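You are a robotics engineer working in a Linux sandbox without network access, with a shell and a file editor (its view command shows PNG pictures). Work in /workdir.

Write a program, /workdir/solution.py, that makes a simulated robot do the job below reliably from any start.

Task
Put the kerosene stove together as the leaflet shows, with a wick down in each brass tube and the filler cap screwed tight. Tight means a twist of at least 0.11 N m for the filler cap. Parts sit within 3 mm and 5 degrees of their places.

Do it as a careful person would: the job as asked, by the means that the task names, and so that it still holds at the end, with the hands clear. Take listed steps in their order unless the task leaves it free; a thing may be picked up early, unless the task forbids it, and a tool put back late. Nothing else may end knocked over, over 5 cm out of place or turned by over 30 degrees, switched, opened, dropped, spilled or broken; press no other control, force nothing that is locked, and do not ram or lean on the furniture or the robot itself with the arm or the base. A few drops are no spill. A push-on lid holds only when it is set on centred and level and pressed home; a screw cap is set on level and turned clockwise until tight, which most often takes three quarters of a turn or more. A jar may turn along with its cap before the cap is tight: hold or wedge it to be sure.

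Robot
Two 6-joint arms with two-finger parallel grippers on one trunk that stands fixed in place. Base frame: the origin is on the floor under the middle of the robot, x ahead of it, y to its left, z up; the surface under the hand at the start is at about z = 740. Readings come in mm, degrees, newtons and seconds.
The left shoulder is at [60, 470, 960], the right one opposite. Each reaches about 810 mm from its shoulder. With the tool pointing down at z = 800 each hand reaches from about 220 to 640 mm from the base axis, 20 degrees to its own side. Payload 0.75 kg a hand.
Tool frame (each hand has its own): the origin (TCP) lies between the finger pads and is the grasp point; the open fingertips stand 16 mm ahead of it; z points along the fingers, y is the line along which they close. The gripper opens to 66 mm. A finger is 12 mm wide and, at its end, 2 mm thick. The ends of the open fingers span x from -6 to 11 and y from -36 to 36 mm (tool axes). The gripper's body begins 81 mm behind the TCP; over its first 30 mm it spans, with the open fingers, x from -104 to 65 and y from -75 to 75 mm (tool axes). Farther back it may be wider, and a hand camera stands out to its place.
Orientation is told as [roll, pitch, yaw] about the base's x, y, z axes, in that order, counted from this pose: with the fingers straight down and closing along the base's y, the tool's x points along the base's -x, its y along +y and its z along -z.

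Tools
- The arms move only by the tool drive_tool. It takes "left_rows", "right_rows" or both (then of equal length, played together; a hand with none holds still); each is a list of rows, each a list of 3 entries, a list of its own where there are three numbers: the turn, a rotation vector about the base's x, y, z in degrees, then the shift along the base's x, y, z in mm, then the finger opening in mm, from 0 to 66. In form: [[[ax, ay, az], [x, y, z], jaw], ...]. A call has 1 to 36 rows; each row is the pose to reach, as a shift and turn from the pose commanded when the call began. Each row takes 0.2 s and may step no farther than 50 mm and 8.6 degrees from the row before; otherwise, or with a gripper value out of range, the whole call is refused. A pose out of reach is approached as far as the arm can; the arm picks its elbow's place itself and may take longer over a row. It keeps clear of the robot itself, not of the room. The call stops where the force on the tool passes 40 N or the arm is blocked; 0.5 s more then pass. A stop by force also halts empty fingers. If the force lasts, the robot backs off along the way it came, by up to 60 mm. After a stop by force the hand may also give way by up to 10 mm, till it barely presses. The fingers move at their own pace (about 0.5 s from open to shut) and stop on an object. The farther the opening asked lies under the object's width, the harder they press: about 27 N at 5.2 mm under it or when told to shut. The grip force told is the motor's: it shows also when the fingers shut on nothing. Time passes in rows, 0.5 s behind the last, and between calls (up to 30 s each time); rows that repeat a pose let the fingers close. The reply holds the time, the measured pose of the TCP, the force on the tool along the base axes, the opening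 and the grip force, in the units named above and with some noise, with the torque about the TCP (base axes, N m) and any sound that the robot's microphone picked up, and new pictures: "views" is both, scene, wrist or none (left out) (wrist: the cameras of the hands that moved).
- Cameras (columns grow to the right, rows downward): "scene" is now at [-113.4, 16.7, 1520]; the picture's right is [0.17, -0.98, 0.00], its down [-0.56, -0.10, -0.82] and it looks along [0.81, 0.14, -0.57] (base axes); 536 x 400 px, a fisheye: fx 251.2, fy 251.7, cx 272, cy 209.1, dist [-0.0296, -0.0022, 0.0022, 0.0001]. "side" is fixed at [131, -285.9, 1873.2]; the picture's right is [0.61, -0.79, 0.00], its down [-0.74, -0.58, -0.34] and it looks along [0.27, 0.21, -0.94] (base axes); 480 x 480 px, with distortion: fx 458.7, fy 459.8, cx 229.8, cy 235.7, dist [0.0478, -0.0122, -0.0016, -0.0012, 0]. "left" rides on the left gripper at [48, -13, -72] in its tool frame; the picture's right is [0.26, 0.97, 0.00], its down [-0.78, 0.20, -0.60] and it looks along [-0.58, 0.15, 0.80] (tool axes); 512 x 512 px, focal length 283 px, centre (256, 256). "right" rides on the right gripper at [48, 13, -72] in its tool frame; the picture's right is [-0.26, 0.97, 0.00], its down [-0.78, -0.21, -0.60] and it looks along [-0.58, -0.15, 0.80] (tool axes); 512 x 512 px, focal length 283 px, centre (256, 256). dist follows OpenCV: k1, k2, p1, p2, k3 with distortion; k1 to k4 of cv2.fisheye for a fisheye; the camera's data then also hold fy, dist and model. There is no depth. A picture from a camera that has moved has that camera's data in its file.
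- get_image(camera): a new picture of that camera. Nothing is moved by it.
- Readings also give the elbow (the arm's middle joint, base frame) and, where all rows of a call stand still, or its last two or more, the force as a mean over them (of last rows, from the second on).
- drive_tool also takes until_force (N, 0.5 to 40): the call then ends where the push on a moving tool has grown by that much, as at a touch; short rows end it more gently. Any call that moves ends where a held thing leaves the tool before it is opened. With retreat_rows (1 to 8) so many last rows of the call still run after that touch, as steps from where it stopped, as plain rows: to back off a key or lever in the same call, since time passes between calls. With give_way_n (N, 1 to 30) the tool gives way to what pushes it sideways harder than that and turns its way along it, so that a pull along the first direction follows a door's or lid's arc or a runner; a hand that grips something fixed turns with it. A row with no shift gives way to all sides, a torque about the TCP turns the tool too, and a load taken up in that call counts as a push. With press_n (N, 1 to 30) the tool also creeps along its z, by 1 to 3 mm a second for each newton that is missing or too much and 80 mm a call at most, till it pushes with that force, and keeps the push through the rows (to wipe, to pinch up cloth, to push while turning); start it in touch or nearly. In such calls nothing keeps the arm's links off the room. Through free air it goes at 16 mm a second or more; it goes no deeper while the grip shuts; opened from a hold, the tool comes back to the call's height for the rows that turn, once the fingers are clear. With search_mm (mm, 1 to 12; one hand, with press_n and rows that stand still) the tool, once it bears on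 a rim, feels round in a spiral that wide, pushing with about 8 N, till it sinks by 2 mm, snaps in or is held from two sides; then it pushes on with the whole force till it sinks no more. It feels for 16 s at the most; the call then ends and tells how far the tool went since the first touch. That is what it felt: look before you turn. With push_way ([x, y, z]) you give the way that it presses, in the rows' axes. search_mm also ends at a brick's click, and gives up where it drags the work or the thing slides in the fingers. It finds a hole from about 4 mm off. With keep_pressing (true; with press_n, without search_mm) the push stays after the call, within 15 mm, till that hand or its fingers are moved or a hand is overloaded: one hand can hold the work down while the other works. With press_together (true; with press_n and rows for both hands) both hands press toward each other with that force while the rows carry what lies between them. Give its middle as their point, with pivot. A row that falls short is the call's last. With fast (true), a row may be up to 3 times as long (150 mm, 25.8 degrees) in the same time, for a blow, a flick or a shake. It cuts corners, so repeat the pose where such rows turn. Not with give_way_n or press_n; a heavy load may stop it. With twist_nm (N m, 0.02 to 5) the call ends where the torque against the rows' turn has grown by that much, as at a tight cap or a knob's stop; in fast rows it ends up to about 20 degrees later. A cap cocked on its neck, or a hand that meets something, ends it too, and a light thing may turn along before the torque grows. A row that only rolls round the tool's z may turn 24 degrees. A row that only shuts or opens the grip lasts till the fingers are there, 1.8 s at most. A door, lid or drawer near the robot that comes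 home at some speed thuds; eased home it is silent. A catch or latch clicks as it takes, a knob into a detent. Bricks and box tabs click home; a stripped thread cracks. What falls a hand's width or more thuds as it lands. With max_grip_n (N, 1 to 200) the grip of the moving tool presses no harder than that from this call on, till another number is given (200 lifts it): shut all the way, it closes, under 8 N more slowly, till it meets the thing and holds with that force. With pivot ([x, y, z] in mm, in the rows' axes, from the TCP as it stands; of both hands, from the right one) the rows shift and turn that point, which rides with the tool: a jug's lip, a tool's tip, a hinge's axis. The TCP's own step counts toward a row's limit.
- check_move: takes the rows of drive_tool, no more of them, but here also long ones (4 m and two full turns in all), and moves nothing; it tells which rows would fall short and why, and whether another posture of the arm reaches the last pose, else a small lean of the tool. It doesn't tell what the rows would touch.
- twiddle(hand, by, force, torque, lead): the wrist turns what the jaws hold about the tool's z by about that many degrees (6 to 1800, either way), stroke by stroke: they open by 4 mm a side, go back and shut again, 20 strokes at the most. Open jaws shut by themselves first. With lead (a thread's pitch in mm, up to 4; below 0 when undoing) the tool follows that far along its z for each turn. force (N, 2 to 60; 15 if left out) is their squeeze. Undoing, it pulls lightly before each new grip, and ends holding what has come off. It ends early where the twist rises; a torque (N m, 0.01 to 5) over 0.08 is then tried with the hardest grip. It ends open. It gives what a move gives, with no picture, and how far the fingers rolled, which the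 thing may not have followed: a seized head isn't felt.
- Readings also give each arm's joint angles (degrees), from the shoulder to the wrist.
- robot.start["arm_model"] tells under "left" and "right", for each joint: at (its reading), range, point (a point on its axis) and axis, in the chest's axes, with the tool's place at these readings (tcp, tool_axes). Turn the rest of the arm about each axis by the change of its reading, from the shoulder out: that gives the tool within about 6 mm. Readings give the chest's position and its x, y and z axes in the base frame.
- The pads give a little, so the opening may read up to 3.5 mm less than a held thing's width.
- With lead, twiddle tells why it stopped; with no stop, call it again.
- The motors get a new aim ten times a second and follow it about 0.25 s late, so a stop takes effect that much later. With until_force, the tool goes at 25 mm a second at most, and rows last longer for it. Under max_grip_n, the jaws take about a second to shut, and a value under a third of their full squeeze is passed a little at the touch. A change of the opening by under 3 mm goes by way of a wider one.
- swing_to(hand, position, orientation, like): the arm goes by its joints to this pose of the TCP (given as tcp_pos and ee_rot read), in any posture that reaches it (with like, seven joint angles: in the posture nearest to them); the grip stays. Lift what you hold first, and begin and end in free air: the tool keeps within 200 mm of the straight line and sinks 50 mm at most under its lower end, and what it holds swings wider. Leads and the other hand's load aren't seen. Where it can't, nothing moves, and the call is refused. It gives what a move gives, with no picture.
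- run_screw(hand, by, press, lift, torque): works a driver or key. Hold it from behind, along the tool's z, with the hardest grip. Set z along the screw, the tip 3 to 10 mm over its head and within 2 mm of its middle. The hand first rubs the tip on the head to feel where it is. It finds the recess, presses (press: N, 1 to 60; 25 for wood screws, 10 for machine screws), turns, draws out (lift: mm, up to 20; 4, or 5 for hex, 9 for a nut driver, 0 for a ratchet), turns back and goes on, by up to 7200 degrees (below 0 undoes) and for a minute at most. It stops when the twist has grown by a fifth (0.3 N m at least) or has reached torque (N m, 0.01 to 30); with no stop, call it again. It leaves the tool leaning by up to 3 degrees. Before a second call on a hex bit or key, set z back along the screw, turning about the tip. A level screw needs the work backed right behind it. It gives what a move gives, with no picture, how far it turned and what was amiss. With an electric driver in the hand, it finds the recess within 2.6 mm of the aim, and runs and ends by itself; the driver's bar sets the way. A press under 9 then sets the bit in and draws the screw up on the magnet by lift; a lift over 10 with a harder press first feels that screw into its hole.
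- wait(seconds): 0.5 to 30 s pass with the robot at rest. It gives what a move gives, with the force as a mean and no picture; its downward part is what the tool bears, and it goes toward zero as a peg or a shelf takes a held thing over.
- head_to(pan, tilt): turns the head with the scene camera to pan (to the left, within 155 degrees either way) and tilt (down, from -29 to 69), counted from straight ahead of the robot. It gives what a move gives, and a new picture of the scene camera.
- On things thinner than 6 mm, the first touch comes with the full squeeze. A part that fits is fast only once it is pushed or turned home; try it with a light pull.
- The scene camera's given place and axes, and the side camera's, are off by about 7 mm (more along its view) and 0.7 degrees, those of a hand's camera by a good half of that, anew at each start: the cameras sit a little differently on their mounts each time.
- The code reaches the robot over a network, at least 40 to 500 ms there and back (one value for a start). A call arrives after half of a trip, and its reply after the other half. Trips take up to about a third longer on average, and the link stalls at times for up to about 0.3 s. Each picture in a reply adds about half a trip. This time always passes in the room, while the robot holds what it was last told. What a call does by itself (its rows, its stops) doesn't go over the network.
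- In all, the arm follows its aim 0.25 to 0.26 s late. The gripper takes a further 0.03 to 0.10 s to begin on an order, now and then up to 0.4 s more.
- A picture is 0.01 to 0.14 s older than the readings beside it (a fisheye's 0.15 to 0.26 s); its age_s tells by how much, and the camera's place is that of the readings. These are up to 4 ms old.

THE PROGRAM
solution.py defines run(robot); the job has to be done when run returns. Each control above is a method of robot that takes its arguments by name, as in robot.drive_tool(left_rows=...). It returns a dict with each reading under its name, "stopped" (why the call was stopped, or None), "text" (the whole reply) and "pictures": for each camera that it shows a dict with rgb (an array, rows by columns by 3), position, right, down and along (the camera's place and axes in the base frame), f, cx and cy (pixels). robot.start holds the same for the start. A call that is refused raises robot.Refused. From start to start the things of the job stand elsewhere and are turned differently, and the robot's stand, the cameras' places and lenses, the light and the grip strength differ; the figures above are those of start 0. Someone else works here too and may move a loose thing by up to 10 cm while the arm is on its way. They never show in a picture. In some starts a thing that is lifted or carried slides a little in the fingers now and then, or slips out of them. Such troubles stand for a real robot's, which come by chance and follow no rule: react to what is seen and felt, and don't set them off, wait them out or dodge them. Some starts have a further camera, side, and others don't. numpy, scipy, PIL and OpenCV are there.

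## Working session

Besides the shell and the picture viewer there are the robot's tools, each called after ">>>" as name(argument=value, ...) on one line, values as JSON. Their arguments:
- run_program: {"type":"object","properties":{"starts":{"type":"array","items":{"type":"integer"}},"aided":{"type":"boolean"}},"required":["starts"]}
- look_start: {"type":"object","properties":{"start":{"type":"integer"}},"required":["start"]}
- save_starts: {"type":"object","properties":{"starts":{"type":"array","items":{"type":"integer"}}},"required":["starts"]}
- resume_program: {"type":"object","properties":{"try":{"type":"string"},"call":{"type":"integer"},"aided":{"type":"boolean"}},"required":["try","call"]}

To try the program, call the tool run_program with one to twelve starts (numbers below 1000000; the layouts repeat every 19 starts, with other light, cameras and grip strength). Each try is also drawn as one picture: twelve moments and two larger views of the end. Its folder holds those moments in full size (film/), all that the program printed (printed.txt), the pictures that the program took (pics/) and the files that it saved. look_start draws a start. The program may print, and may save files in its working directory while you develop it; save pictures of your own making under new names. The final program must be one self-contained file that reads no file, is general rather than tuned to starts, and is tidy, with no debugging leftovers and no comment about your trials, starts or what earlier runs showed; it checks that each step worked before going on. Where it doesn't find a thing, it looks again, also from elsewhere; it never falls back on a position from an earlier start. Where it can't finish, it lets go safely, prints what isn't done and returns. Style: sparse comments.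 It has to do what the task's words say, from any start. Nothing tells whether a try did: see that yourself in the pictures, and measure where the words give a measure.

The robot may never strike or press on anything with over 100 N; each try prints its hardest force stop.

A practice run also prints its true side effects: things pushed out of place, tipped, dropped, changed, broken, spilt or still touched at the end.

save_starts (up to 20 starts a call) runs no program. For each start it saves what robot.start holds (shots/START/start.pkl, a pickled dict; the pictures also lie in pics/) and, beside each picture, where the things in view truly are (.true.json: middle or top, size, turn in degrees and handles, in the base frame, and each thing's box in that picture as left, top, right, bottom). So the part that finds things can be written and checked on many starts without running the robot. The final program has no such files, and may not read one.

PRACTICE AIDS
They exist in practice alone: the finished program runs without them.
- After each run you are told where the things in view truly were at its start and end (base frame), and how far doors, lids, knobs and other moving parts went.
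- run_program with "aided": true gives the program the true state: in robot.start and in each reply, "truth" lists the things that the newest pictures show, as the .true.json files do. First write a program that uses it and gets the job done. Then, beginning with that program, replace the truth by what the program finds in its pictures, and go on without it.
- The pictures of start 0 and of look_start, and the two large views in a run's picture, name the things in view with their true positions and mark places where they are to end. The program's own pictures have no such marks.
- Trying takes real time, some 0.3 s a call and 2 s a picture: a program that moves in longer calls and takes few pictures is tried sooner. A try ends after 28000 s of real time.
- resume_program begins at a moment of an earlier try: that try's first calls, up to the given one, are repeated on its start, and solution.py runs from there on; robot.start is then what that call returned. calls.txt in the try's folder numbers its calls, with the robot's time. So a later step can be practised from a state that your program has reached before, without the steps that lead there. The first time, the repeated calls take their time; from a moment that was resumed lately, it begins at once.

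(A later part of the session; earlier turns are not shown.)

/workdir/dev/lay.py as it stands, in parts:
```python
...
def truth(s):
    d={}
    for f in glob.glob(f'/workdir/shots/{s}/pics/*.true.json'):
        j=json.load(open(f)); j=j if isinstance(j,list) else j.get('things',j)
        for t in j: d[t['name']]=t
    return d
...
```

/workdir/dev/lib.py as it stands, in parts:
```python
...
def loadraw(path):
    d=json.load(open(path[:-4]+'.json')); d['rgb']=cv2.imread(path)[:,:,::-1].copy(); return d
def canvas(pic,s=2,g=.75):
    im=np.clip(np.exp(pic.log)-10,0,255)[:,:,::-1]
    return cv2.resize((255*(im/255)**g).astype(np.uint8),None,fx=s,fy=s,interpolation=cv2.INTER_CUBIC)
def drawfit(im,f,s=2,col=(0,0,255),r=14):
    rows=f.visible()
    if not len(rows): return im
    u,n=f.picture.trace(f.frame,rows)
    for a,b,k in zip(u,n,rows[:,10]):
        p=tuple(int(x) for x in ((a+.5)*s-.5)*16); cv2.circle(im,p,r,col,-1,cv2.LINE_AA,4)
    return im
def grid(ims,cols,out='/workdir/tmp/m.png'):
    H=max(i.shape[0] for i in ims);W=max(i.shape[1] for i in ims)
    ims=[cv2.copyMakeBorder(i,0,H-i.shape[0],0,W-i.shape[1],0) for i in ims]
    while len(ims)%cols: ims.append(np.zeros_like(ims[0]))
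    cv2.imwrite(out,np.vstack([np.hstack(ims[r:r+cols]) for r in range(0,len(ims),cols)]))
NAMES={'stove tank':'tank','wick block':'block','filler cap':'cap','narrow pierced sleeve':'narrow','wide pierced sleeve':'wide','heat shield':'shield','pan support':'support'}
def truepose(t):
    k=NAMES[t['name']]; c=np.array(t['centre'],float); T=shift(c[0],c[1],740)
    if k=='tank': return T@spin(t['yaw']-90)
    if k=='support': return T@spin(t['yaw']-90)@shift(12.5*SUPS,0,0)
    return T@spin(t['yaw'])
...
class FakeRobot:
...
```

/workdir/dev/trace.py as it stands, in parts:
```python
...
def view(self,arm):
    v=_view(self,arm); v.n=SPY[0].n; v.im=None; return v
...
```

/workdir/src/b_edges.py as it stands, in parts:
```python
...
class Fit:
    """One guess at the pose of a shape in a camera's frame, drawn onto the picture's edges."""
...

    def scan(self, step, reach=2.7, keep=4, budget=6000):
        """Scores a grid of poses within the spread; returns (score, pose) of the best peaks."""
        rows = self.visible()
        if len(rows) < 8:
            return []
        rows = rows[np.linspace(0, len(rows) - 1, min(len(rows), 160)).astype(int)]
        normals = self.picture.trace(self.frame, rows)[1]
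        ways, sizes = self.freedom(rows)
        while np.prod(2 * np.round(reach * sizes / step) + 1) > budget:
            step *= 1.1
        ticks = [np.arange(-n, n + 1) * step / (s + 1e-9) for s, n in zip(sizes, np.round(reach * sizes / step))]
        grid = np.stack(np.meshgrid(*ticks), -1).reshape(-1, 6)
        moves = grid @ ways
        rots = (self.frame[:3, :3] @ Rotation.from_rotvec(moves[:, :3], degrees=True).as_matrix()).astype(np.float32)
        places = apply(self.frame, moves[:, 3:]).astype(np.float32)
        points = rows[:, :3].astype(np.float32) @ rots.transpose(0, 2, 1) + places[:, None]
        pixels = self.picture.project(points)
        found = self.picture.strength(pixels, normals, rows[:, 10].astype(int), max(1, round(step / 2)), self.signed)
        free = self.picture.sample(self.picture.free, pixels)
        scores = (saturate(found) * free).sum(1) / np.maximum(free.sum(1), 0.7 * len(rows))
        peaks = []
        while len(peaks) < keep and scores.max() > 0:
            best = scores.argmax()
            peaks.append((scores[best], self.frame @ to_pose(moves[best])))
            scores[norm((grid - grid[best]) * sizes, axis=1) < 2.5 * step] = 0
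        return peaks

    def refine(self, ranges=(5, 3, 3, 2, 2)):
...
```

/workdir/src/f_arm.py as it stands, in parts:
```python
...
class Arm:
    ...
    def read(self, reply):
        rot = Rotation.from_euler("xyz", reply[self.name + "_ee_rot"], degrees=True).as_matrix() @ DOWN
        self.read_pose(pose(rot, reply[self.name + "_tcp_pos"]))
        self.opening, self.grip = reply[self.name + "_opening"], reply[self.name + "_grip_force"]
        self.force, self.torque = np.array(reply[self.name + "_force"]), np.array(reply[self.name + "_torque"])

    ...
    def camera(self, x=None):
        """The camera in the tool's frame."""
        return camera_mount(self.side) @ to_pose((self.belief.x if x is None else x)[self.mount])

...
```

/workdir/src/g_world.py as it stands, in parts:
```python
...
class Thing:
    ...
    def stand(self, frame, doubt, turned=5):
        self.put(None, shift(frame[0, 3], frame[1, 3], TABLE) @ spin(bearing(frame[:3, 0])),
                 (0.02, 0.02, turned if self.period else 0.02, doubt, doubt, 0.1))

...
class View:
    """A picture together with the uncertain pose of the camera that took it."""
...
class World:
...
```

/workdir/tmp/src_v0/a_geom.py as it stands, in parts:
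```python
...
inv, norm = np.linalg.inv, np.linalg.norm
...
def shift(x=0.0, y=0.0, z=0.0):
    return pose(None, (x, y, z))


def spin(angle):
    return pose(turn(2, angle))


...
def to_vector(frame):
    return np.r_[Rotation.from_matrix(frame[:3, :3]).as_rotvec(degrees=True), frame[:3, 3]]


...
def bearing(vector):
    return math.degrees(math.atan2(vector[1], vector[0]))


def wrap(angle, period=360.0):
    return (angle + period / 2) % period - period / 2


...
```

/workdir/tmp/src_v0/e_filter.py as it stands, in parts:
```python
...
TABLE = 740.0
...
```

```bash
cd /workdir; cat > tmp/sw.py <<'EOF'
def sweep(self, view, thing, centre, extent, turns, keep=4, tile=130, step=2.0):
    back, peaks = inv(view.camera(self.belief.x)), []
    guess = self.guess(view, thing)
    guess.spread, guess.signed = np.diag([0, 0, 0, tile / 2, tile / 2, 0]) ** 2, True
    ticks = [c + (np.arange(n) - (n - 1) / 2) * tile for c, n in zip(centre, np.ceil(np.divide(extent, tile)))]
    for x, y, angle in itertools.product(*ticks, turns):
        guess.frame = back @ shift(x, y, TABLE) @ spin(angle)
        peaks += guess.scan(step, 1.15, 1, points=80)
    fits = []
    for _, peak in sorted(peaks, key=lambda peak: -peak[0]):
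        if len(fits) < 3*keep and all(norm(peak[:3, 3] - fit.prior[:3, 3]) > 20 or thing.period and lean2(inv(peak)@fit.prior)>5 for fit in fits):
            fits.append(Fit(view.picture, guess.shape, peak, np.diag([.1, .1, 8 * (thing.period > 0), 8, 8, 1]) ** 2, True, guess.screens).refine((3,2,2)))
    fits.sort(key=lambda fit:-fit.score)
    return [(fit.score, inv(back) @ fit.frame, fit) for fit in fits]
def lean2(T): return norm(to_vector(T)[:3])
EOF
sed -i 's/def scan(self, step, reach=2.7, keep=4, budget=6000):/def scan(self, step, reach=2.7, keep=4, budget=6000, points=160):/; s/min(len(rows), 160))/min(len(rows), points))/' src/b_edges.py
cat > tmp/t7.py <<'EOF'
exec(open('/workdir/dev/lib.py').read()); exec(open('/workdir/tmp/sw.py').read())
sys.path.insert(0,'/workdir/dev'); import lay
runs=sorted(glob.glob('/workdir/runs/011*'))+['/workdir/runs/008_start1']+['/workdir/runs/'+r for r in('013_start0','013_start8','013_start5','014_start14','014_start11')]
ims=[]
for run in runs[int(sys.argv[1])::2]:
    n=int(run.split('start')[1]); p=[f for f in sorted(glob.glob(run+'/pics/*scene.png'))][1]
    W=World(FakeRobot(n)); v=View(loadraw(p),error=W.head_error); tr={NAMES[k]:truepose(t) for k,t in lay.truth(n).items() if k in NAMES}
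    o='%2d '%n; t0=time.time(); im=canvas(v.picture,2)
    for k in('tank','shield','block','support','wide','narrow','cap'):
        th=getattr(W,k); c=sweep(W,v,th,(480,20),(520,1170),np.arange(0,min(th.period,180 if k=='block' else 120) or 1,20),step=2.5 if th.period else 1.5)
        d=[norm((T-tr[k])[:2,3]) for s,T,f in c]; good=[i for i,x in enumerate(d) if x<35]; bad=[c[i][0] for i,x in enumerate(d) if x>35]
        o+='%s %s %.2f/%.2f'%(k[:3],good[0] if good else '-',c[good[0]][0] if good else 0,bad[0] if bad else 0)+(' y%.0f'%wrap(bearing(c[good[0]][1][:3,0])-bearing(tr[k][:3,0]),min(th.period,180 if k=='block' else 120)) if th.period and good else '')+' | '
        drawfit(im,c[0][2],2,r=10)
        if good: th.stand(c[good[0]][1],5)
    print(o,round(time.time()-t0),flush=True); ims.append(im[250:560,180:900])
grid(ims,2,'/workdir/tmp/m%s.png'%sys.argv[1])
EOF
python3 tmp/t7.py 0 & python3 tmp/t7.py 1; wait
```

```text
13 tan 0 0.47/0.27 y-36 | shi 0 0.67/0.56 | blo 0 0.65/0.44 y0 | sup 0 0.59/0.54 y0 | wid 1 0.62/0.68 | nar 0 0.62/0.55 | cap 0 0.44/0.40 |  13
10 tan 0 0.51/0.23 y1 | shi 0 0.57/0.52 | blo 0 0.68/0.35 y0 | sup 0 0.53/0.43 y1 | wid 1 0.57/0.67 | nar 1 0.56/0.61 | cap 0 0.34/0.34 |  13
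 2 tan 0 0.43/0.34 y-5 | shi 0 0.81/0.52 | blo 0 0.69/0.34 y-1 | sup 0 0.54/0.30 y-0 | wid 0 0.70/0.64 | nar 0 0.70/0.65 | cap 0 0.66/0.25 |  13
16 tan 0 0.49/0.17 y0 | shi 0 0.66/0.50 | blo 0 0.58/0.32 y-2 | sup 0 0.57/0.32 y0 | wid 0 0.60/0.50 | nar 1 0.52/0.62 | cap 1 0.37/0.44 |  14
 7 tan 0 0.46/0.32 y-6 | shi 0 0.68/0.47 | blo 0 0.66/0.35 y1 | sup 0 0.55/0.17 y1 | wid 1 0.56/0.58 | nar 0 0.63/0.55 | cap 0 0.50/0.41 |  13
 4 tan 0 0.50/0.20 y3 | shi 0 0.81/0.68 | blo 0 0.64/0.62 y-1 | sup 0 0.55/0.39 y-1 | wid 0 0.70/0.59 | nar 0 0.58/0.57 | cap 1 0.44/0.85 |  13
 0 tan 0 0.52/0.28 y-7 | shi 0 0.69/0.59 | blo 0 0.70/0.46 y-1 | sup 1 0.59/0.66 y0 | wid 0 0.60/0.45 | nar 0 0.59/0.52 | cap 0 0.51/0.29 |  13
 1 tan 0 0.48/0.27 y-31 | shi 0 0.61/0.56 | blo 0 0.69/0.47 y0 | sup 0 0.59/0.37 y0 | wid 3 0.51/0.74 | nar 0 0.56/0.51 | cap 0 0.42/0.34 |  13
 8 tan 0 0.51/0.16 y-0 | shi 3 0.48/0.60 | blo 0 0.64/0.34 y-0 | sup 0 0.52/0.33 y-0 | wid 4 0.51/0.65 | nar 0 0.62/0.58 | cap 0 0.40/0.34 |  12
 5 tan 0 0.48/0.27 y0 | shi 0 0.68/0.50 | blo 0 0.69/0.36 y-0 | sup 1 0.53/0.58 y1 | wid 0 0.70/0.56 | nar 0 0.49/0.49 | cap 0 0.53/0.16 |  13
14 tan 0 0.42/0.21 y-1 | shi 0 0.74/0.52 | blo 0 0.66/0.31 y-0 | sup 1 0.57/0.66 y-1 | wid 0 0.63/0.61 | nar 2 0.54/0.69 | cap 0 0.56/0.19 |  12
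11 tan 0 0.45/0.25 y-7 | shi 0 0.68/0.56 | blo 0 0.65/0.31 y-0 | sup 2 0.53/0.69 y1 | wid 1 0.66/0.72 | nar 0 0.66/0.59 | cap 0 0.44/0.28 |  13
```

```bash
cd /workdir; ls; ls src dev runs; wc -l src/*.py dev/*.py; cat src/a_geom.py
```

```text
dev
pics
runs
shots
solution.py
src
start0
tmp
dev:
ba0.py
ba1.py
ba2.py
ba3.py
ba4.py
ba5.py
ba6.py
ba7.py
collect.py
explore_base.py
fing.py
fing2.py
fing3.py
fr.py
hough.py
hyst.py
kin.py
kin0.py
lay.py
lib.py
mk.py
mont.py
p1.py
p2.py
p3.py
p4.py
trace.py
util.py
vv.py

runs:
002_start16
003_start0
004_start0
005_start0
006_start0
008_start1
009_start1
010_start0
010_start1
011_start10
011_start13
011_start16
011_start2
011_start4
011_start7
012_start0
012_start8
013_start0
013_start5
013_start8
014_start11
014_start14
014_start8
015_start14
015_start5
015_start8
016_start14
016_start5
016_start8
017_start5

src:
a_geom.py
b_edges.py
c_shapes.py
d_hand.py
e_filter.py
f_arm.py
g_world.py
h_motion.py
   131 src/a_geom.py
   251 src/b_edges.py
    76 src/c_shapes.py
    63 src/d_hand.py
    51 src/e_filter.py
   142 src/f_arm.py
   118 src/g_world.py
    75 src/h_motion.py
    34 dev/ba0.py
    95 dev/ba1.py
    18 dev/ba2.py
    14 dev/ba3.py
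    55 dev/ba4.py
    32 dev/ba5.py
    20 dev/ba6.py
    73 dev/ba7.py
    37 dev/collect.py
    33 dev/explore_base.py
    43 dev/fing.py
    37 dev/fing2.py
    34 dev/fing3.py
    24 dev/fr.py
    34 dev/hough.py
    13 dev/hyst.py
    23 dev/kin.py
    23 dev/kin0.py
    18 dev/lay.py
    30 dev/lib.py
     5 dev/mk.py
    18 dev/mont.py
    48 dev/p1.py
    84 dev/p2.py
    72 dev/p3.py
     8 dev/p4.py
    58 dev/trace.py
    12 dev/util.py
    11 dev/vv.py
  1913 total
"""Assembles the kerosene stove: filler cap, six wicks, two sleeves, heat shield, pan support.

Units are mm and degrees. Edge models of the parts are fitted to the pictures, and one Kalman
filter turns the fits into the places of the parts and the errors of arms and cameras.
"""
import copy
import itertools
import math

import cv2
import numpy as np
from scipy.spatial.transform import Rotation

inv, norm = np.linalg.inv, np.linalg.norm


# ---------------------------------------------------------------- poses

def turn(axis, angle):
    c, s = math.cos(math.radians(angle)), math.sin(math.radians(angle))
    i, j = (axis + 1) % 3, (axis + 2) % 3
    rot = np.eye(3)
    rot[i, i], rot[i, j], rot[j, i], rot[j, j] = c, -s, s, c
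    return rot


def pose(rot=None, place=(0, 0, 0)):
    result = np.eye(4)
    if rot is not None:
        result[:3, :3] = rot
    result[:3, 3] = place
    return result


def shift(x=0.0, y=0.0, z=0.0):
    return pose(None, (x, y, z))


def spin(angle):
    return pose(turn(2, angle))


def to_pose(vector):
    return pose(cv2.Rodrigues(np.radians(np.array(vector[:3], float)))[0], vector[3:])


def to_vector(frame):
    return np.r_[Rotation.from_matrix(frame[:3, :3]).as_rotvec(degrees=True), frame[:3, 3]]


def apply(frame, points):
    return np.asarray(points) @ frame[:3, :3].T + frame[:3, 3]


def unit(vectors):
    return vectors / (norm(vectors, axis=-1, keepdims=True) + 1e-12)


def polar(radius, angle, z=0.0):
    return np.array([radius * math.cos(math.radians(angle)), radius * math.sin(math.radians(angle)), z])


def bearing(vector):
    return math.degrees(math.atan2(vector[1], vector[0]))


def wrap(angle, period=360.0):
    return (angle + period / 2) % period - period / 2


def lean(frame):
    return math.degrees(math.acos(np.clip(frame[2, 2], -1, 1)))


DOWN = np.diag([-1.0, 1.0, -1.0])


def pointing(place, yaw, tilt):
    """Tool pose with the fingers down, leaning by tilt toward the direction yaw."""
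    return pose(turn(2, yaw) @ turn(1, -tilt) @ DOWN, place)


# ---------------------------------------------------------------- arm kinematics

AXES = (2, 1, 1, 0, 1, 0)
UPPER_ARM, FOREARM, HAND = np.array([59.55, 0, 300]), 300.0, 199.7
LINKS = np.array([(0, 0, 0), (0, 0, 0), UPPER_ARM, (FOREARM, 0, 0), (0, 0, 0), (0, 0, 0)])
FLANGE = np.array([[0, 0, 1], [0, 1, 0], [-1, 0, 0.0]])
LOW, HIGH = np.array([-150, -60, 14, -110, 12, -168]), np.array([150, 66, 160, 110, 121, 168])
REACH = 594.0


def chain(shoulder, q):
    """Tool pose, joint places and joint axes."""
    rot, place, places, axes = np.eye(3), shoulder, [], []
    for axis, link, angle in zip(AXES, LINKS, q - np.array([0, 0, 90, 0, 0, 0])):
        place = place + rot @ link
        rot = rot @ turn(axis, angle)
        places.append(place)
        axes.append(rot[:, axis])
    return pose(rot @ FLANGE, place + HAND * rot[:, 0]), np.array(places), np.array(axes)


def solve(shoulder, tool):
    """Joint angles for a tool pose, elbow up; the wrist is drawn in where it is too far."""
    wrist = tool[:3, 3] - HAND * tool[:3, 2] - shoulder
    upper = norm(UPPER_ARM)
    span = np.clip(norm(wrist), 50, upper + FOREARM - 0.5)
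    rise = math.degrees(math.atan2(wrist[2], math.hypot(wrist[0], wrist[1])))
    at_shoulder = math.degrees(math.acos((span ** 2 + upper ** 2 - FOREARM ** 2) / (2 * span * upper)))
    at_wrist = math.degrees(math.acos((span ** 2 + FOREARM ** 2 - upper ** 2) / (2 * span * FOREARM)))
    q0 = bearing(wrist)
    q1 = bearing(UPPER_ARM[::2]) - rise - at_shoulder
    q2 = at_wrist - rise - q1 + 90
    rest = (turn(2, q0) @ turn(1, q1 + q2 - 90)).T @ tool[:3, :3] @ FLANGE.T
    return np.array([q0, q1, q2, bearing((-rest[2, 0], rest[1, 0])),
                     math.degrees(math.acos(np.clip(rest[0, 0], -1, 1))), bearing((rest[0, 2], rest[0, 1]))])


def gravity_load(q):
    """Torque of the arm's own weight on each joint, in N m."""
    tool, places, axes = chain(np.zeros(3), q)
    masses = ((places[2] / 2, 0.8, 2), ((places[2] + places[3]) / 2, 0.8, 3),
              (apply(tool, (-10, 0, -125)), 0.9, 6))
    load = np.zeros(6)
    for centre, mass, joints in masses:
        arm = centre - places[:joints]
        load[:joints] += 0.00981 * mass * (arm[:, 0] * axes[:joints, 1] - arm[:, 1] * axes[:joints, 0])
    return load
```

```bash
cd /workdir; cat src/b_edges.py; cat src/c_shapes.py
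```

```text
# ---------------------------------------------------------------- edge models

# How the inside of an edge differs from its outside, as weights on log red, green and blue.
ANY, COOL, DARK, PALE, BRASS = range(5)
CONTRAST = np.array([(0, 0, 0), (-1, 0, 1), (-0.6, -0.2, 0.2), (-0.1, 0.3, 0.7), (-0.7, 1.7, -1)], np.float32)
UNSIGNED = np.array([(0.3, 0.4, 0.2), (0.6, 0, -0.6), (-0.3, 0.6, -0.3)], np.float32)


def edges(points, tangents, kind, radius=0.0, facing=(0, 0, 0)):
    """Rows of place, tangent, facing, radius and kind. Seen from outside, the inside is on the left."""
    rows = np.zeros((len(points), 11))
    rows[:, :3], rows[:, 3:6], rows[:, 6:9], rows[:, 9], rows[:, 10] = points, tangents, facing, radius, kind
    return rows


def ring(centre, r, z, count, kind=ANY, side=0, bead=0.0, hole=False):
    """A level circle; side 1 keeps the near part and -1 the far part."""
    out = np.array([polar(1, a) for a in (np.arange(count) + 0.5) * 360 / count])
    tangents = np.cross((0, 0, -1 if hole else 1), out)
    return edges(out * r + (centre[0], centre[1], z), tangents, kind, bead, side * out)


def wall(centre, r, low, high, count, kind=ANY):
    """Both outlines of an upright cylinder."""
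    points = np.linspace((centre[0], centre[1], low), (centre[0], centre[1], high), count)
    return np.vstack([edges(points, (0, 0, way), kind, r) for way in (1, -1)])


def line(start, end, count, kind=ANY, facing=(0, 0, 0)):
    start, end = np.array(start, float), np.array(end, float)
    steps = (np.arange(count)[:, None] + 0.5) / count
    return edges(start + steps * (end - start), unit(end - start), kind, 0, facing)


def solid(centre, r, low, high, hollow=False):
    return (centre[0], centre[1], r, low, high, hollow)


def hidden(points, eye, solids):
    """Which points lie behind one of the upright cylinders."""
    if not len(solids):
        return np.zeros(len(points), bool)
    x, y, r, low, high, hollow = np.array(solids, float).T
    ray = eye - points
    dx, dy = points[:, :1] - x, points[:, 1:2] - y
    a = ray[:, :1] ** 2 + ray[:, 1:2] ** 2 + 1e-9
    b = dx * ray[:, :1] + dy * ray[:, 1:2]
    square = b * b - a * (dx * dx + dy * dy - (r - 0.4) ** 2)
    root = np.sqrt(np.maximum(square, 0))
    enter, leave = (-b - root) / a, (-b + root) / a
    ends = (np.array([low + 0.4, high - 0.4])[:, None] - points[:, 2:]) / (ray[:, 2:] + 1e-9)
    first, last = np.maximum(ends.min(0), 0.005), np.minimum(ends.max(0), 1)
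    walls = ((enter > first) & (enter < last)) | ((leave > first) & (leave < last))
    filled = np.maximum(enter, first) < np.minimum(leave, last)
    return ((square > 0) & np.where(hollow > 0, walls, filled)).any(1)


def move_solids(frame, solids):
    result = []
    for x, y, r, low, high, hollow in solids:
        foot, top = apply(frame, [(x, y, low), (x, y, high)])
        result.append(solid((foot + top) / 2, r, min(foot[2], top[2]), max(foot[2], top[2]), hollow))
    return result


class Shape:
    """Edges, the solids that hide edges, and the body that the hands keep clear of."""

    def __init__(self, rows, solids=(), body=None):
        self.rows, self.solids, self.body = np.vstack(rows), list(solids), list(body or solids)

    def carrying(self, frame, other):
        rows = other.rows.copy()
        rows[:, :9] = (rows[:, :9].reshape(-1, 3) @ frame[:3, :3].T).reshape(-1, 9)
        rows[:, :3] += frame[:3, 3]
        return Shape([self.rows, rows], self.solids + move_solids(frame, other.solids))

    def outline(self, eye):
        """The rows with round parts moved out to their outline, and which of them face the eye."""
        rows = self.rows.copy()
        points, tangents, radius = rows[:, :3], rows[:, 3:6], rows[:, 9:10]
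        sight = eye - points
        across = sight - tangents * (sight * tangents).sum(1, keepdims=True)
        sine = radius / (norm(across, axis=1, keepdims=True) + 1e-9)
        across = unit(across)
        points += radius * (sine * across + np.sqrt(np.maximum(1 - sine ** 2, 0)) * np.cross(tangents, across))
        shown = ((sight * rows[:, 6:9]).sum(1) >= 0) & (sine[:, 0] < 0.9)
        return rows, shown & ~hidden(points, eye, self.solids)


# ---------------------------------------------------------------- pictures

class Picture:
    def __init__(self, data):
        left, _, right = np.linalg.svd(np.array([data["right"], data["down"], data["along"]], float).T)
        self.camera = pose(left @ right, data["position"])
        self.focal = np.array([data["f"], data.get("fy", data["f"])], np.float32)
        self.centre = np.array([data["cx"], data["cy"]], np.float32) - 0.5
        self.fisheye = np.array(data["dist"], np.float32) if "fish" in str(data.get("model")) else None
        self.log = np.log(np.asarray(data["rgb"], np.float32)[..., :3] + 10)
        self.free = np.pad(np.ones(np.subtract(self.log.shape[:2], 8), np.uint8), 4)
        self.slopes = {}

    def project(self, points):
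        flat, depth = points[..., :2], points[..., 2:]
        if self.fisheye is None:
            return np.where(depth > 5, flat / np.maximum(depth, 5), 99) * self.focal + self.centre
        off_axis = np.hypot(flat[..., :1], flat[..., 1:]) + 1e-6
        angle = np.arctan2(off_axis, depth)
        bend = 1 + sum(k * angle ** (2 * i + 2) for i, k in enumerate(self.fisheye))
        return flat / off_axis * angle * bend * self.focal + self.centre

    def trace(self, frame, rows):
        """Pixels of edge points, and the unit normals toward their inside."""
        pixels = self.project(apply(frame, rows[:, :3]))
        along = unit(self.project(apply(frame, rows[:, :3] + 0.1 * rows[:, 3:6])) - pixels)
        return pixels, np.c_[along[:, 1], -along[:, 0]]

    @staticmethod
    def sample(image, pixels):
        pixels = np.clip(pixels, -9, 9999).astype(np.float32)
        return cv2.remap(image, pixels, None, cv2.INTER_LINEAR)

    def open_at(self, pixels):
        return self.sample(self.free, pixels[None])[0] > 0

    def strength(self, pixels, normals, kinds, blur, signed):
        """How well the picture shows each edge, for several sets of pixels at once."""
        if blur not in self.slopes:
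            smooth = cv2.GaussianBlur(self.log, (0, 0), blur)
            self.slopes[blur] = [cv2.Sobel(smooth, -1, x, 1 - x, scale=math.hypot(blur, 1) / 8) for x in (1, 0)]
        dx, dy = (self.sample(slope, pixels) for slope in self.slopes[blur])
        nx, ny = normals.T.astype(np.float32)[..., None]
        across, along = dx * nx + dy * ny, dx * ny - dy * nx
        plain, stray = (np.sqrt(cv2.transform(cv2.transform(g, UNSIGNED) ** 2, np.ones((1, 3))))
                        .reshape(pixels.shape[:2]) for g in (across, along))
        if signed:
            coloured = np.einsum("mnc,nc->mn", across, CONTRAST[kinds])
            plain = np.where(kinds == ANY, plain, np.maximum(coloured, 0.15 * plain))
        return plain - 0.5 * stray


def saturate(strength):
    strength = np.maximum(strength, 0) ** 2
    return strength / (strength + 0.05 ** 2)


class Fit:
    """One guess at the pose of a shape in a camera's frame, drawn onto the picture's edges."""

    def __init__(self, picture, shape, frame, spread, signed, screens=()):
        self.picture, self.shape, self.signed, self.screens = picture, shape, signed, screens
        self.prior, self.frame, self.spread = frame, frame, spread
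        self.score, self.count, self.support = 0.0, 0, 0.0
        self.information, self.pull = np.zeros((6, 6)), np.zeros(6)

    def visible(self):
        rows, shown = self.shape.outline(inv(self.frame)[:3, 3])
        points = apply(self.frame, rows[:, :3])
        shown &= self.picture.open_at(self.picture.project(points))
        for back, solids in self.screens:
            shown &= ~hidden(apply(back, points), back[:3, 3], solids)
        return rows[shown]

    def flow(self, rows):
        """Pixel motion of each point for each of the six small moves of the shape."""
        here = self.picture.project(apply(self.frame, rows[:, :3]))
        return np.stack([self.picture.project(apply(self.frame @ to_pose(move), rows[:, :3])) - here
                         for move in 0.01 * np.eye(6)], -1) / 0.01

    def freedom(self, rows):
        """The moves of one sigma that shift the edges independently, and by how many pixels they do."""
        values, vectors = np.linalg.eigh(self.spread)
        root = vectors * np.sqrt(np.maximum(values, 0))
        motion = np.einsum("nij,ni->nj", self.flow(rows), self.picture.trace(self.frame, rows)[1]) @ root
        _, sizes, ways = np.linalg.svd(motion / math.sqrt(len(rows) / 2), full_matrices=False)
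        return ways @ root.T, sizes

    def scan(self, step, reach=2.7, keep=4, budget=6000, points=160):
        """Scores a grid of poses within the spread; returns (score, pose) of the best peaks."""
        rows = self.visible()
        if len(rows) < 8:
            return []
        rows = rows[np.linspace(0, len(rows) - 1, min(len(rows), points)).astype(int)]
        normals = self.picture.trace(self.frame, rows)[1]
        ways, sizes = self.freedom(rows)
        while np.prod(2 * np.round(reach * sizes / step) + 1) > budget:
            step *= 1.1
        ticks = [np.arange(-n, n + 1) * step / (s + 1e-9) for s, n in zip(sizes, np.round(reach * sizes / step))]
        grid = np.stack(np.meshgrid(*ticks), -1).reshape(-1, 6)
        moves = grid @ ways
        rots = (self.frame[:3, :3] @ Rotation.from_rotvec(moves[:, :3], degrees=True).as_matrix()).astype(np.float32)
        places = apply(self.frame, moves[:, 3:]).astype(np.float32)
        points = rows[:, :3].astype(np.float32) @ rots.transpose(0, 2, 1) + places[:, None]
        pixels = self.picture.project(points)
        found = self.picture.strength(pixels, normals, rows[:, 10].astype(int), max(1, round(step / 2)), self.signed)
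        free = self.picture.sample(self.picture.free, pixels)
        scores = (saturate(found) * free).sum(1) / np.maximum(free.sum(1), 0.7 * len(rows))
        peaks = []
        while len(peaks) < keep and scores.max() > 0:
            best = scores.argmax()
            peaks.append((scores[best], self.frame @ to_pose(moves[best])))
            scores[norm((grid - grid[best]) * sizes, axis=1) < 2.5 * step] = 0
        return peaks

    def refine(self, ranges=(5, 3, 3, 2, 2)):
        stiffness = inv(self.spread + 1e-6 * np.eye(6))
        for span in ranges:
            rows = self.visible()
            if len(rows) < 8:
                self.score, self.count, self.support = 0.0, 0, 0.0
                return self
            pixels, normals = self.picture.trace(self.frame, rows)
            offsets = np.arange(-span, span + 0.1, 0.5)
            found = self.picture.strength(pixels + offsets[:, None, None] * normals, normals,
                                          rows[:, 10].astype(int), 0.7 if span < 5 else 1, self.signed)
            peak = (found[1:-1] >= found[:-2]) & (found[1:-1] > found[2:])
            worth = peak * saturate(found[1:-1]) * np.exp(-(offsets[1:-1, None] / span) ** 2)
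            best, each = worth.argmax(0) + 1, np.arange(len(rows))
            before, top, after = (found[best + i, each] for i in (-1, 0, 1))
            miss = offsets[best] + 0.25 * np.clip((before - after) / (before - 2 * top + after - 1e-9), -1, 1)
            trust = saturate(top) * peak.any(0)
            slope = np.einsum("nij,ni->nj", self.flow(rows), normals)
            away, move = to_vector(inv(self.prior) @ self.frame), np.zeros(6)
            for _ in range(3):
                weight = trust / (1 + ((miss - slope @ move) / (0.35 * span)) ** 2) ** 2
                self.information, self.pull = slope.T @ (slope * weight[:, None]), slope.T @ (weight * miss)
                move = np.linalg.solve(self.information + stiffness, self.pull - stiffness @ away)
            self.pull = self.pull - self.information @ move
            self.frame = self.frame @ to_pose(move)
            self.support = float((trust * np.exp(-((miss - slope @ move) / 1.2) ** 2)).sum())
            self.count, self.score = len(rows), self.support / len(rows)
        return self

    def surprise(self):
        away = to_vector(inv(self.prior) @ self.frame)
        return float(away @ np.linalg.solve(self.spread + 1e-6 * np.eye(6), away))


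def best_fit(guess, reach=2.7):
    blur = guess.freedom(guess.visible())[1][2]
    wide = [span for span in (20, 16, 12, 8) if span < 8 * blur]
    fits = []
    for i, (_, peak) in enumerate(guess.scan(2.5, reach, 4 + len(wide))):
        for ranges in [wide] + [[]] * (len(wide) > 0 and i < 3):
            fits.append(copy.copy(guess))
            fits[-1].frame = peak
            fits[-1].refine(ranges + [5, 3])
    return max(fits, key=lambda fit: fit.score - 0.004 * fit.surprise(), default=guess).refine((3, 2, 2))


# ---------------------------------------------------------------- the stove's parts

MIDDLE = (0, 0)
NECK = polar(91.2, 0)
POST_ANGLES = (60, 180, 300)
POSTS = [polar(91.2, a) for a in POST_ANGLES]
TUBES = [polar(33.7, 30 + 60 * i) for i in range(6)]
HOLES = [np.array([x, y, 0.0]) for x in (-36, 0, 36) for y in (-20, 20)]


def tank_shape():
    rows = [ring(MIDDLE, 113, 50.4, 60, COOL, -1), ring(MIDDLE, 113, 50.4, 40, ANY, 1), ring(MIDDLE, 106.9, 56.3, 50),
            ring(MIDDLE, 112.2, 0, 70, COOL, 1), ring(MIDDLE, 66.4, 93.1, 50, ANY, -1),
            ring(MIDDLE, 66.4, 90, 50, ANY, 1), ring(MIDDLE, 56.3, 101.9, 40), ring(MIDDLE, 59.7, 99.9, 30, ANY, 1),
            ring(MIDDLE, 41.5, 101.9, 30), ring(MIDDLE, 44.8, 99.9, 24, ANY, 1), ring(MIDDLE, 19.9, 103, 24),
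            ring(NECK, 7.7, 72.2, 14, BRASS, hole=True), ring(NECK, 10.9, 71.1, 20, BRASS, -1),
            wall(NECK, 10.9, 59, 69, 4, BRASS), ring(NECK, 10.9, 56.3, 16, BRASS, 1)]
    solids = [solid(MIDDLE, 110, 0, 50.4), solid(MIDDLE, 106.9, 0, 56.3), solid(MIDDLE, 66.4, 90, 93.1),
              solid(MIDDLE, 56.3, 93, 101.9, True), solid(MIDDLE, 41.5, 93, 101.9, True),
              solid(MIDDLE, 19.9, 93, 103), solid(NECK, 10.9, 56, 71.1)]
    for tube in TUBES:
        rows += [ring(tube, 7.45, 103.8, 10), ring(tube, 5.2, 102.8, 8)]
        solids.append(solid(tube, 7.45, 56, 103.8, True))
    for post in POSTS:
        rows += [wall(post, 7.24, 62, 186, 14, DARK), wall(post, 3.8, 193, 199, 3, DARK), ring(post, 7.24, 190, 8)]
        solids += [solid(post, 7.24, 56, 190), solid(post, 3.8, 190, 201)]
    return Shape(rows, solids)


def cap_shape():
    return Shape([ring(MIDDLE, 13.1, 14.5, 44, BRASS, -1, 1.5), wall(MIDDLE, 14.6, 2, 13, 5, BRASS),
                  ring(MIDDLE, 14.6, 0.2, 44, BRASS, 1)], [solid(MIDDLE, 14.4, 0, 15)])


def wick_shape():
    return Shape([wall(MIDDLE, 4.85, 3, 53, 14, PALE), ring(MIDDLE, 2.85, 54, 10, PALE, -1, 2),
                  ring(MIDDLE, 2.85, 2, 10, PALE, 1, 2)], [solid(MIDDLE, 4.7, 1.5, 54.5)])


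def block_shape():
    rows, corners = [ring(hole, 6, 26, 10, DARK) for hole in HOLES], [(54, -37), (54, 37), (-54, 37), (-54, -37)]
    for start, end in zip(corners, corners[1:] + corners[:1]):
        out = (end[1] - start[1], start[0] - end[0], 0)
        rows += [line((*start, 26), (*end, 26), 9), line((*start, 0), (*end, 0), 5, ANY, out)]
    return Shape(rows, [solid(hole, 16, 0, 26.3) for hole in HOLES], [solid((x, 0), 46, 0, 26) for x in (-27, 27)])


def narrow_shape():
    return Shape([ring(MIDDLE, 27.8, 72.9, 48, COOL, -1), ring(MIDDLE, 27.8, 71.2, 40, ANY, 1),
                  wall(MIDDLE, 24.4, 4, 68, 14, COOL), ring(MIDDLE, 24.4, 0, 40, COOL, 1)],
                 [solid(MIDDLE, 24.4, 0, 71.2), solid(MIDDLE, 27.8, 71.2, 72.9)])


def wide_shape():
    return Shape([ring(MIDDLE, 48.15, 76, 72, ANY, -1), ring(MIDDLE, 46.2, 76, 72, ANY, 1),
                  wall(MIDDLE, 47.6, 6, 70, 16, COOL), ring(MIDDLE, 48.3, 0.7, 72, COOL, 1),
                  ring(MIDDLE, 46.2, 0.7, 48, COOL, -1, hole=True)], [solid(MIDDLE, 46.5, 0, 75, True)])


def shield_shape():
    return Shape([ring(MIDDLE, 62.7, 92, 72, ANY, -1), ring(MIDDLE, 61, 92, 72, ANY, 1),
                  ring(MIDDLE, 61, 88.2, 48, COOL, -1), ring(MIDDLE, 62.7, 88.2, 48, COOL, 1, hole=True),
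                  wall(MIDDLE, 62, 6, 86, 16, COOL), ring(MIDDLE, 62.3, 4.4, 72, COOL, 1),
                  ring(MIDDLE, 61, 4.4, 48, COOL, -1, hole=True)], [solid(MIDDLE, 61.2, 0, 91, True)])


def support_shape():
    rows = [ring(MIDDLE, 78.6, 4.7, 60, DARK, -1), ring(MIDDLE, 78.6, 0, 60, DARK, 1),
            ring(MIDDLE, 67.5, 4.7, 60, DARK, 1, hole=True), ring(MIDDLE, 67.5, 0, 60, DARK, -1, hole=True)]
    eyes = [solid(post, 11.3, 0, 8) for post in POSTS]
    for post in POSTS:
        rows += [ring(post, 11.3, 8.1, 18, DARK, -1), ring(post, 11.3, 0, 18, DARK, 1), ring(post, 4.55, 8.1, 8)]
    for angle in range(30, 360, 60):
        a, b, c, d = apply(spin(angle), [(42, -1.7, 22), (76.8, -1.7, 22), (76.8, 1.7, 22), (42, 1.7, 22)])
        rows += [line(a, b, 5, DARK, polar(1, angle + 90)), line(c, d, 5, DARK, polar(1, angle - 90))]
    return Shape(rows, eyes, eyes + [solid(MIDDLE, 79, 0, 22)])
```

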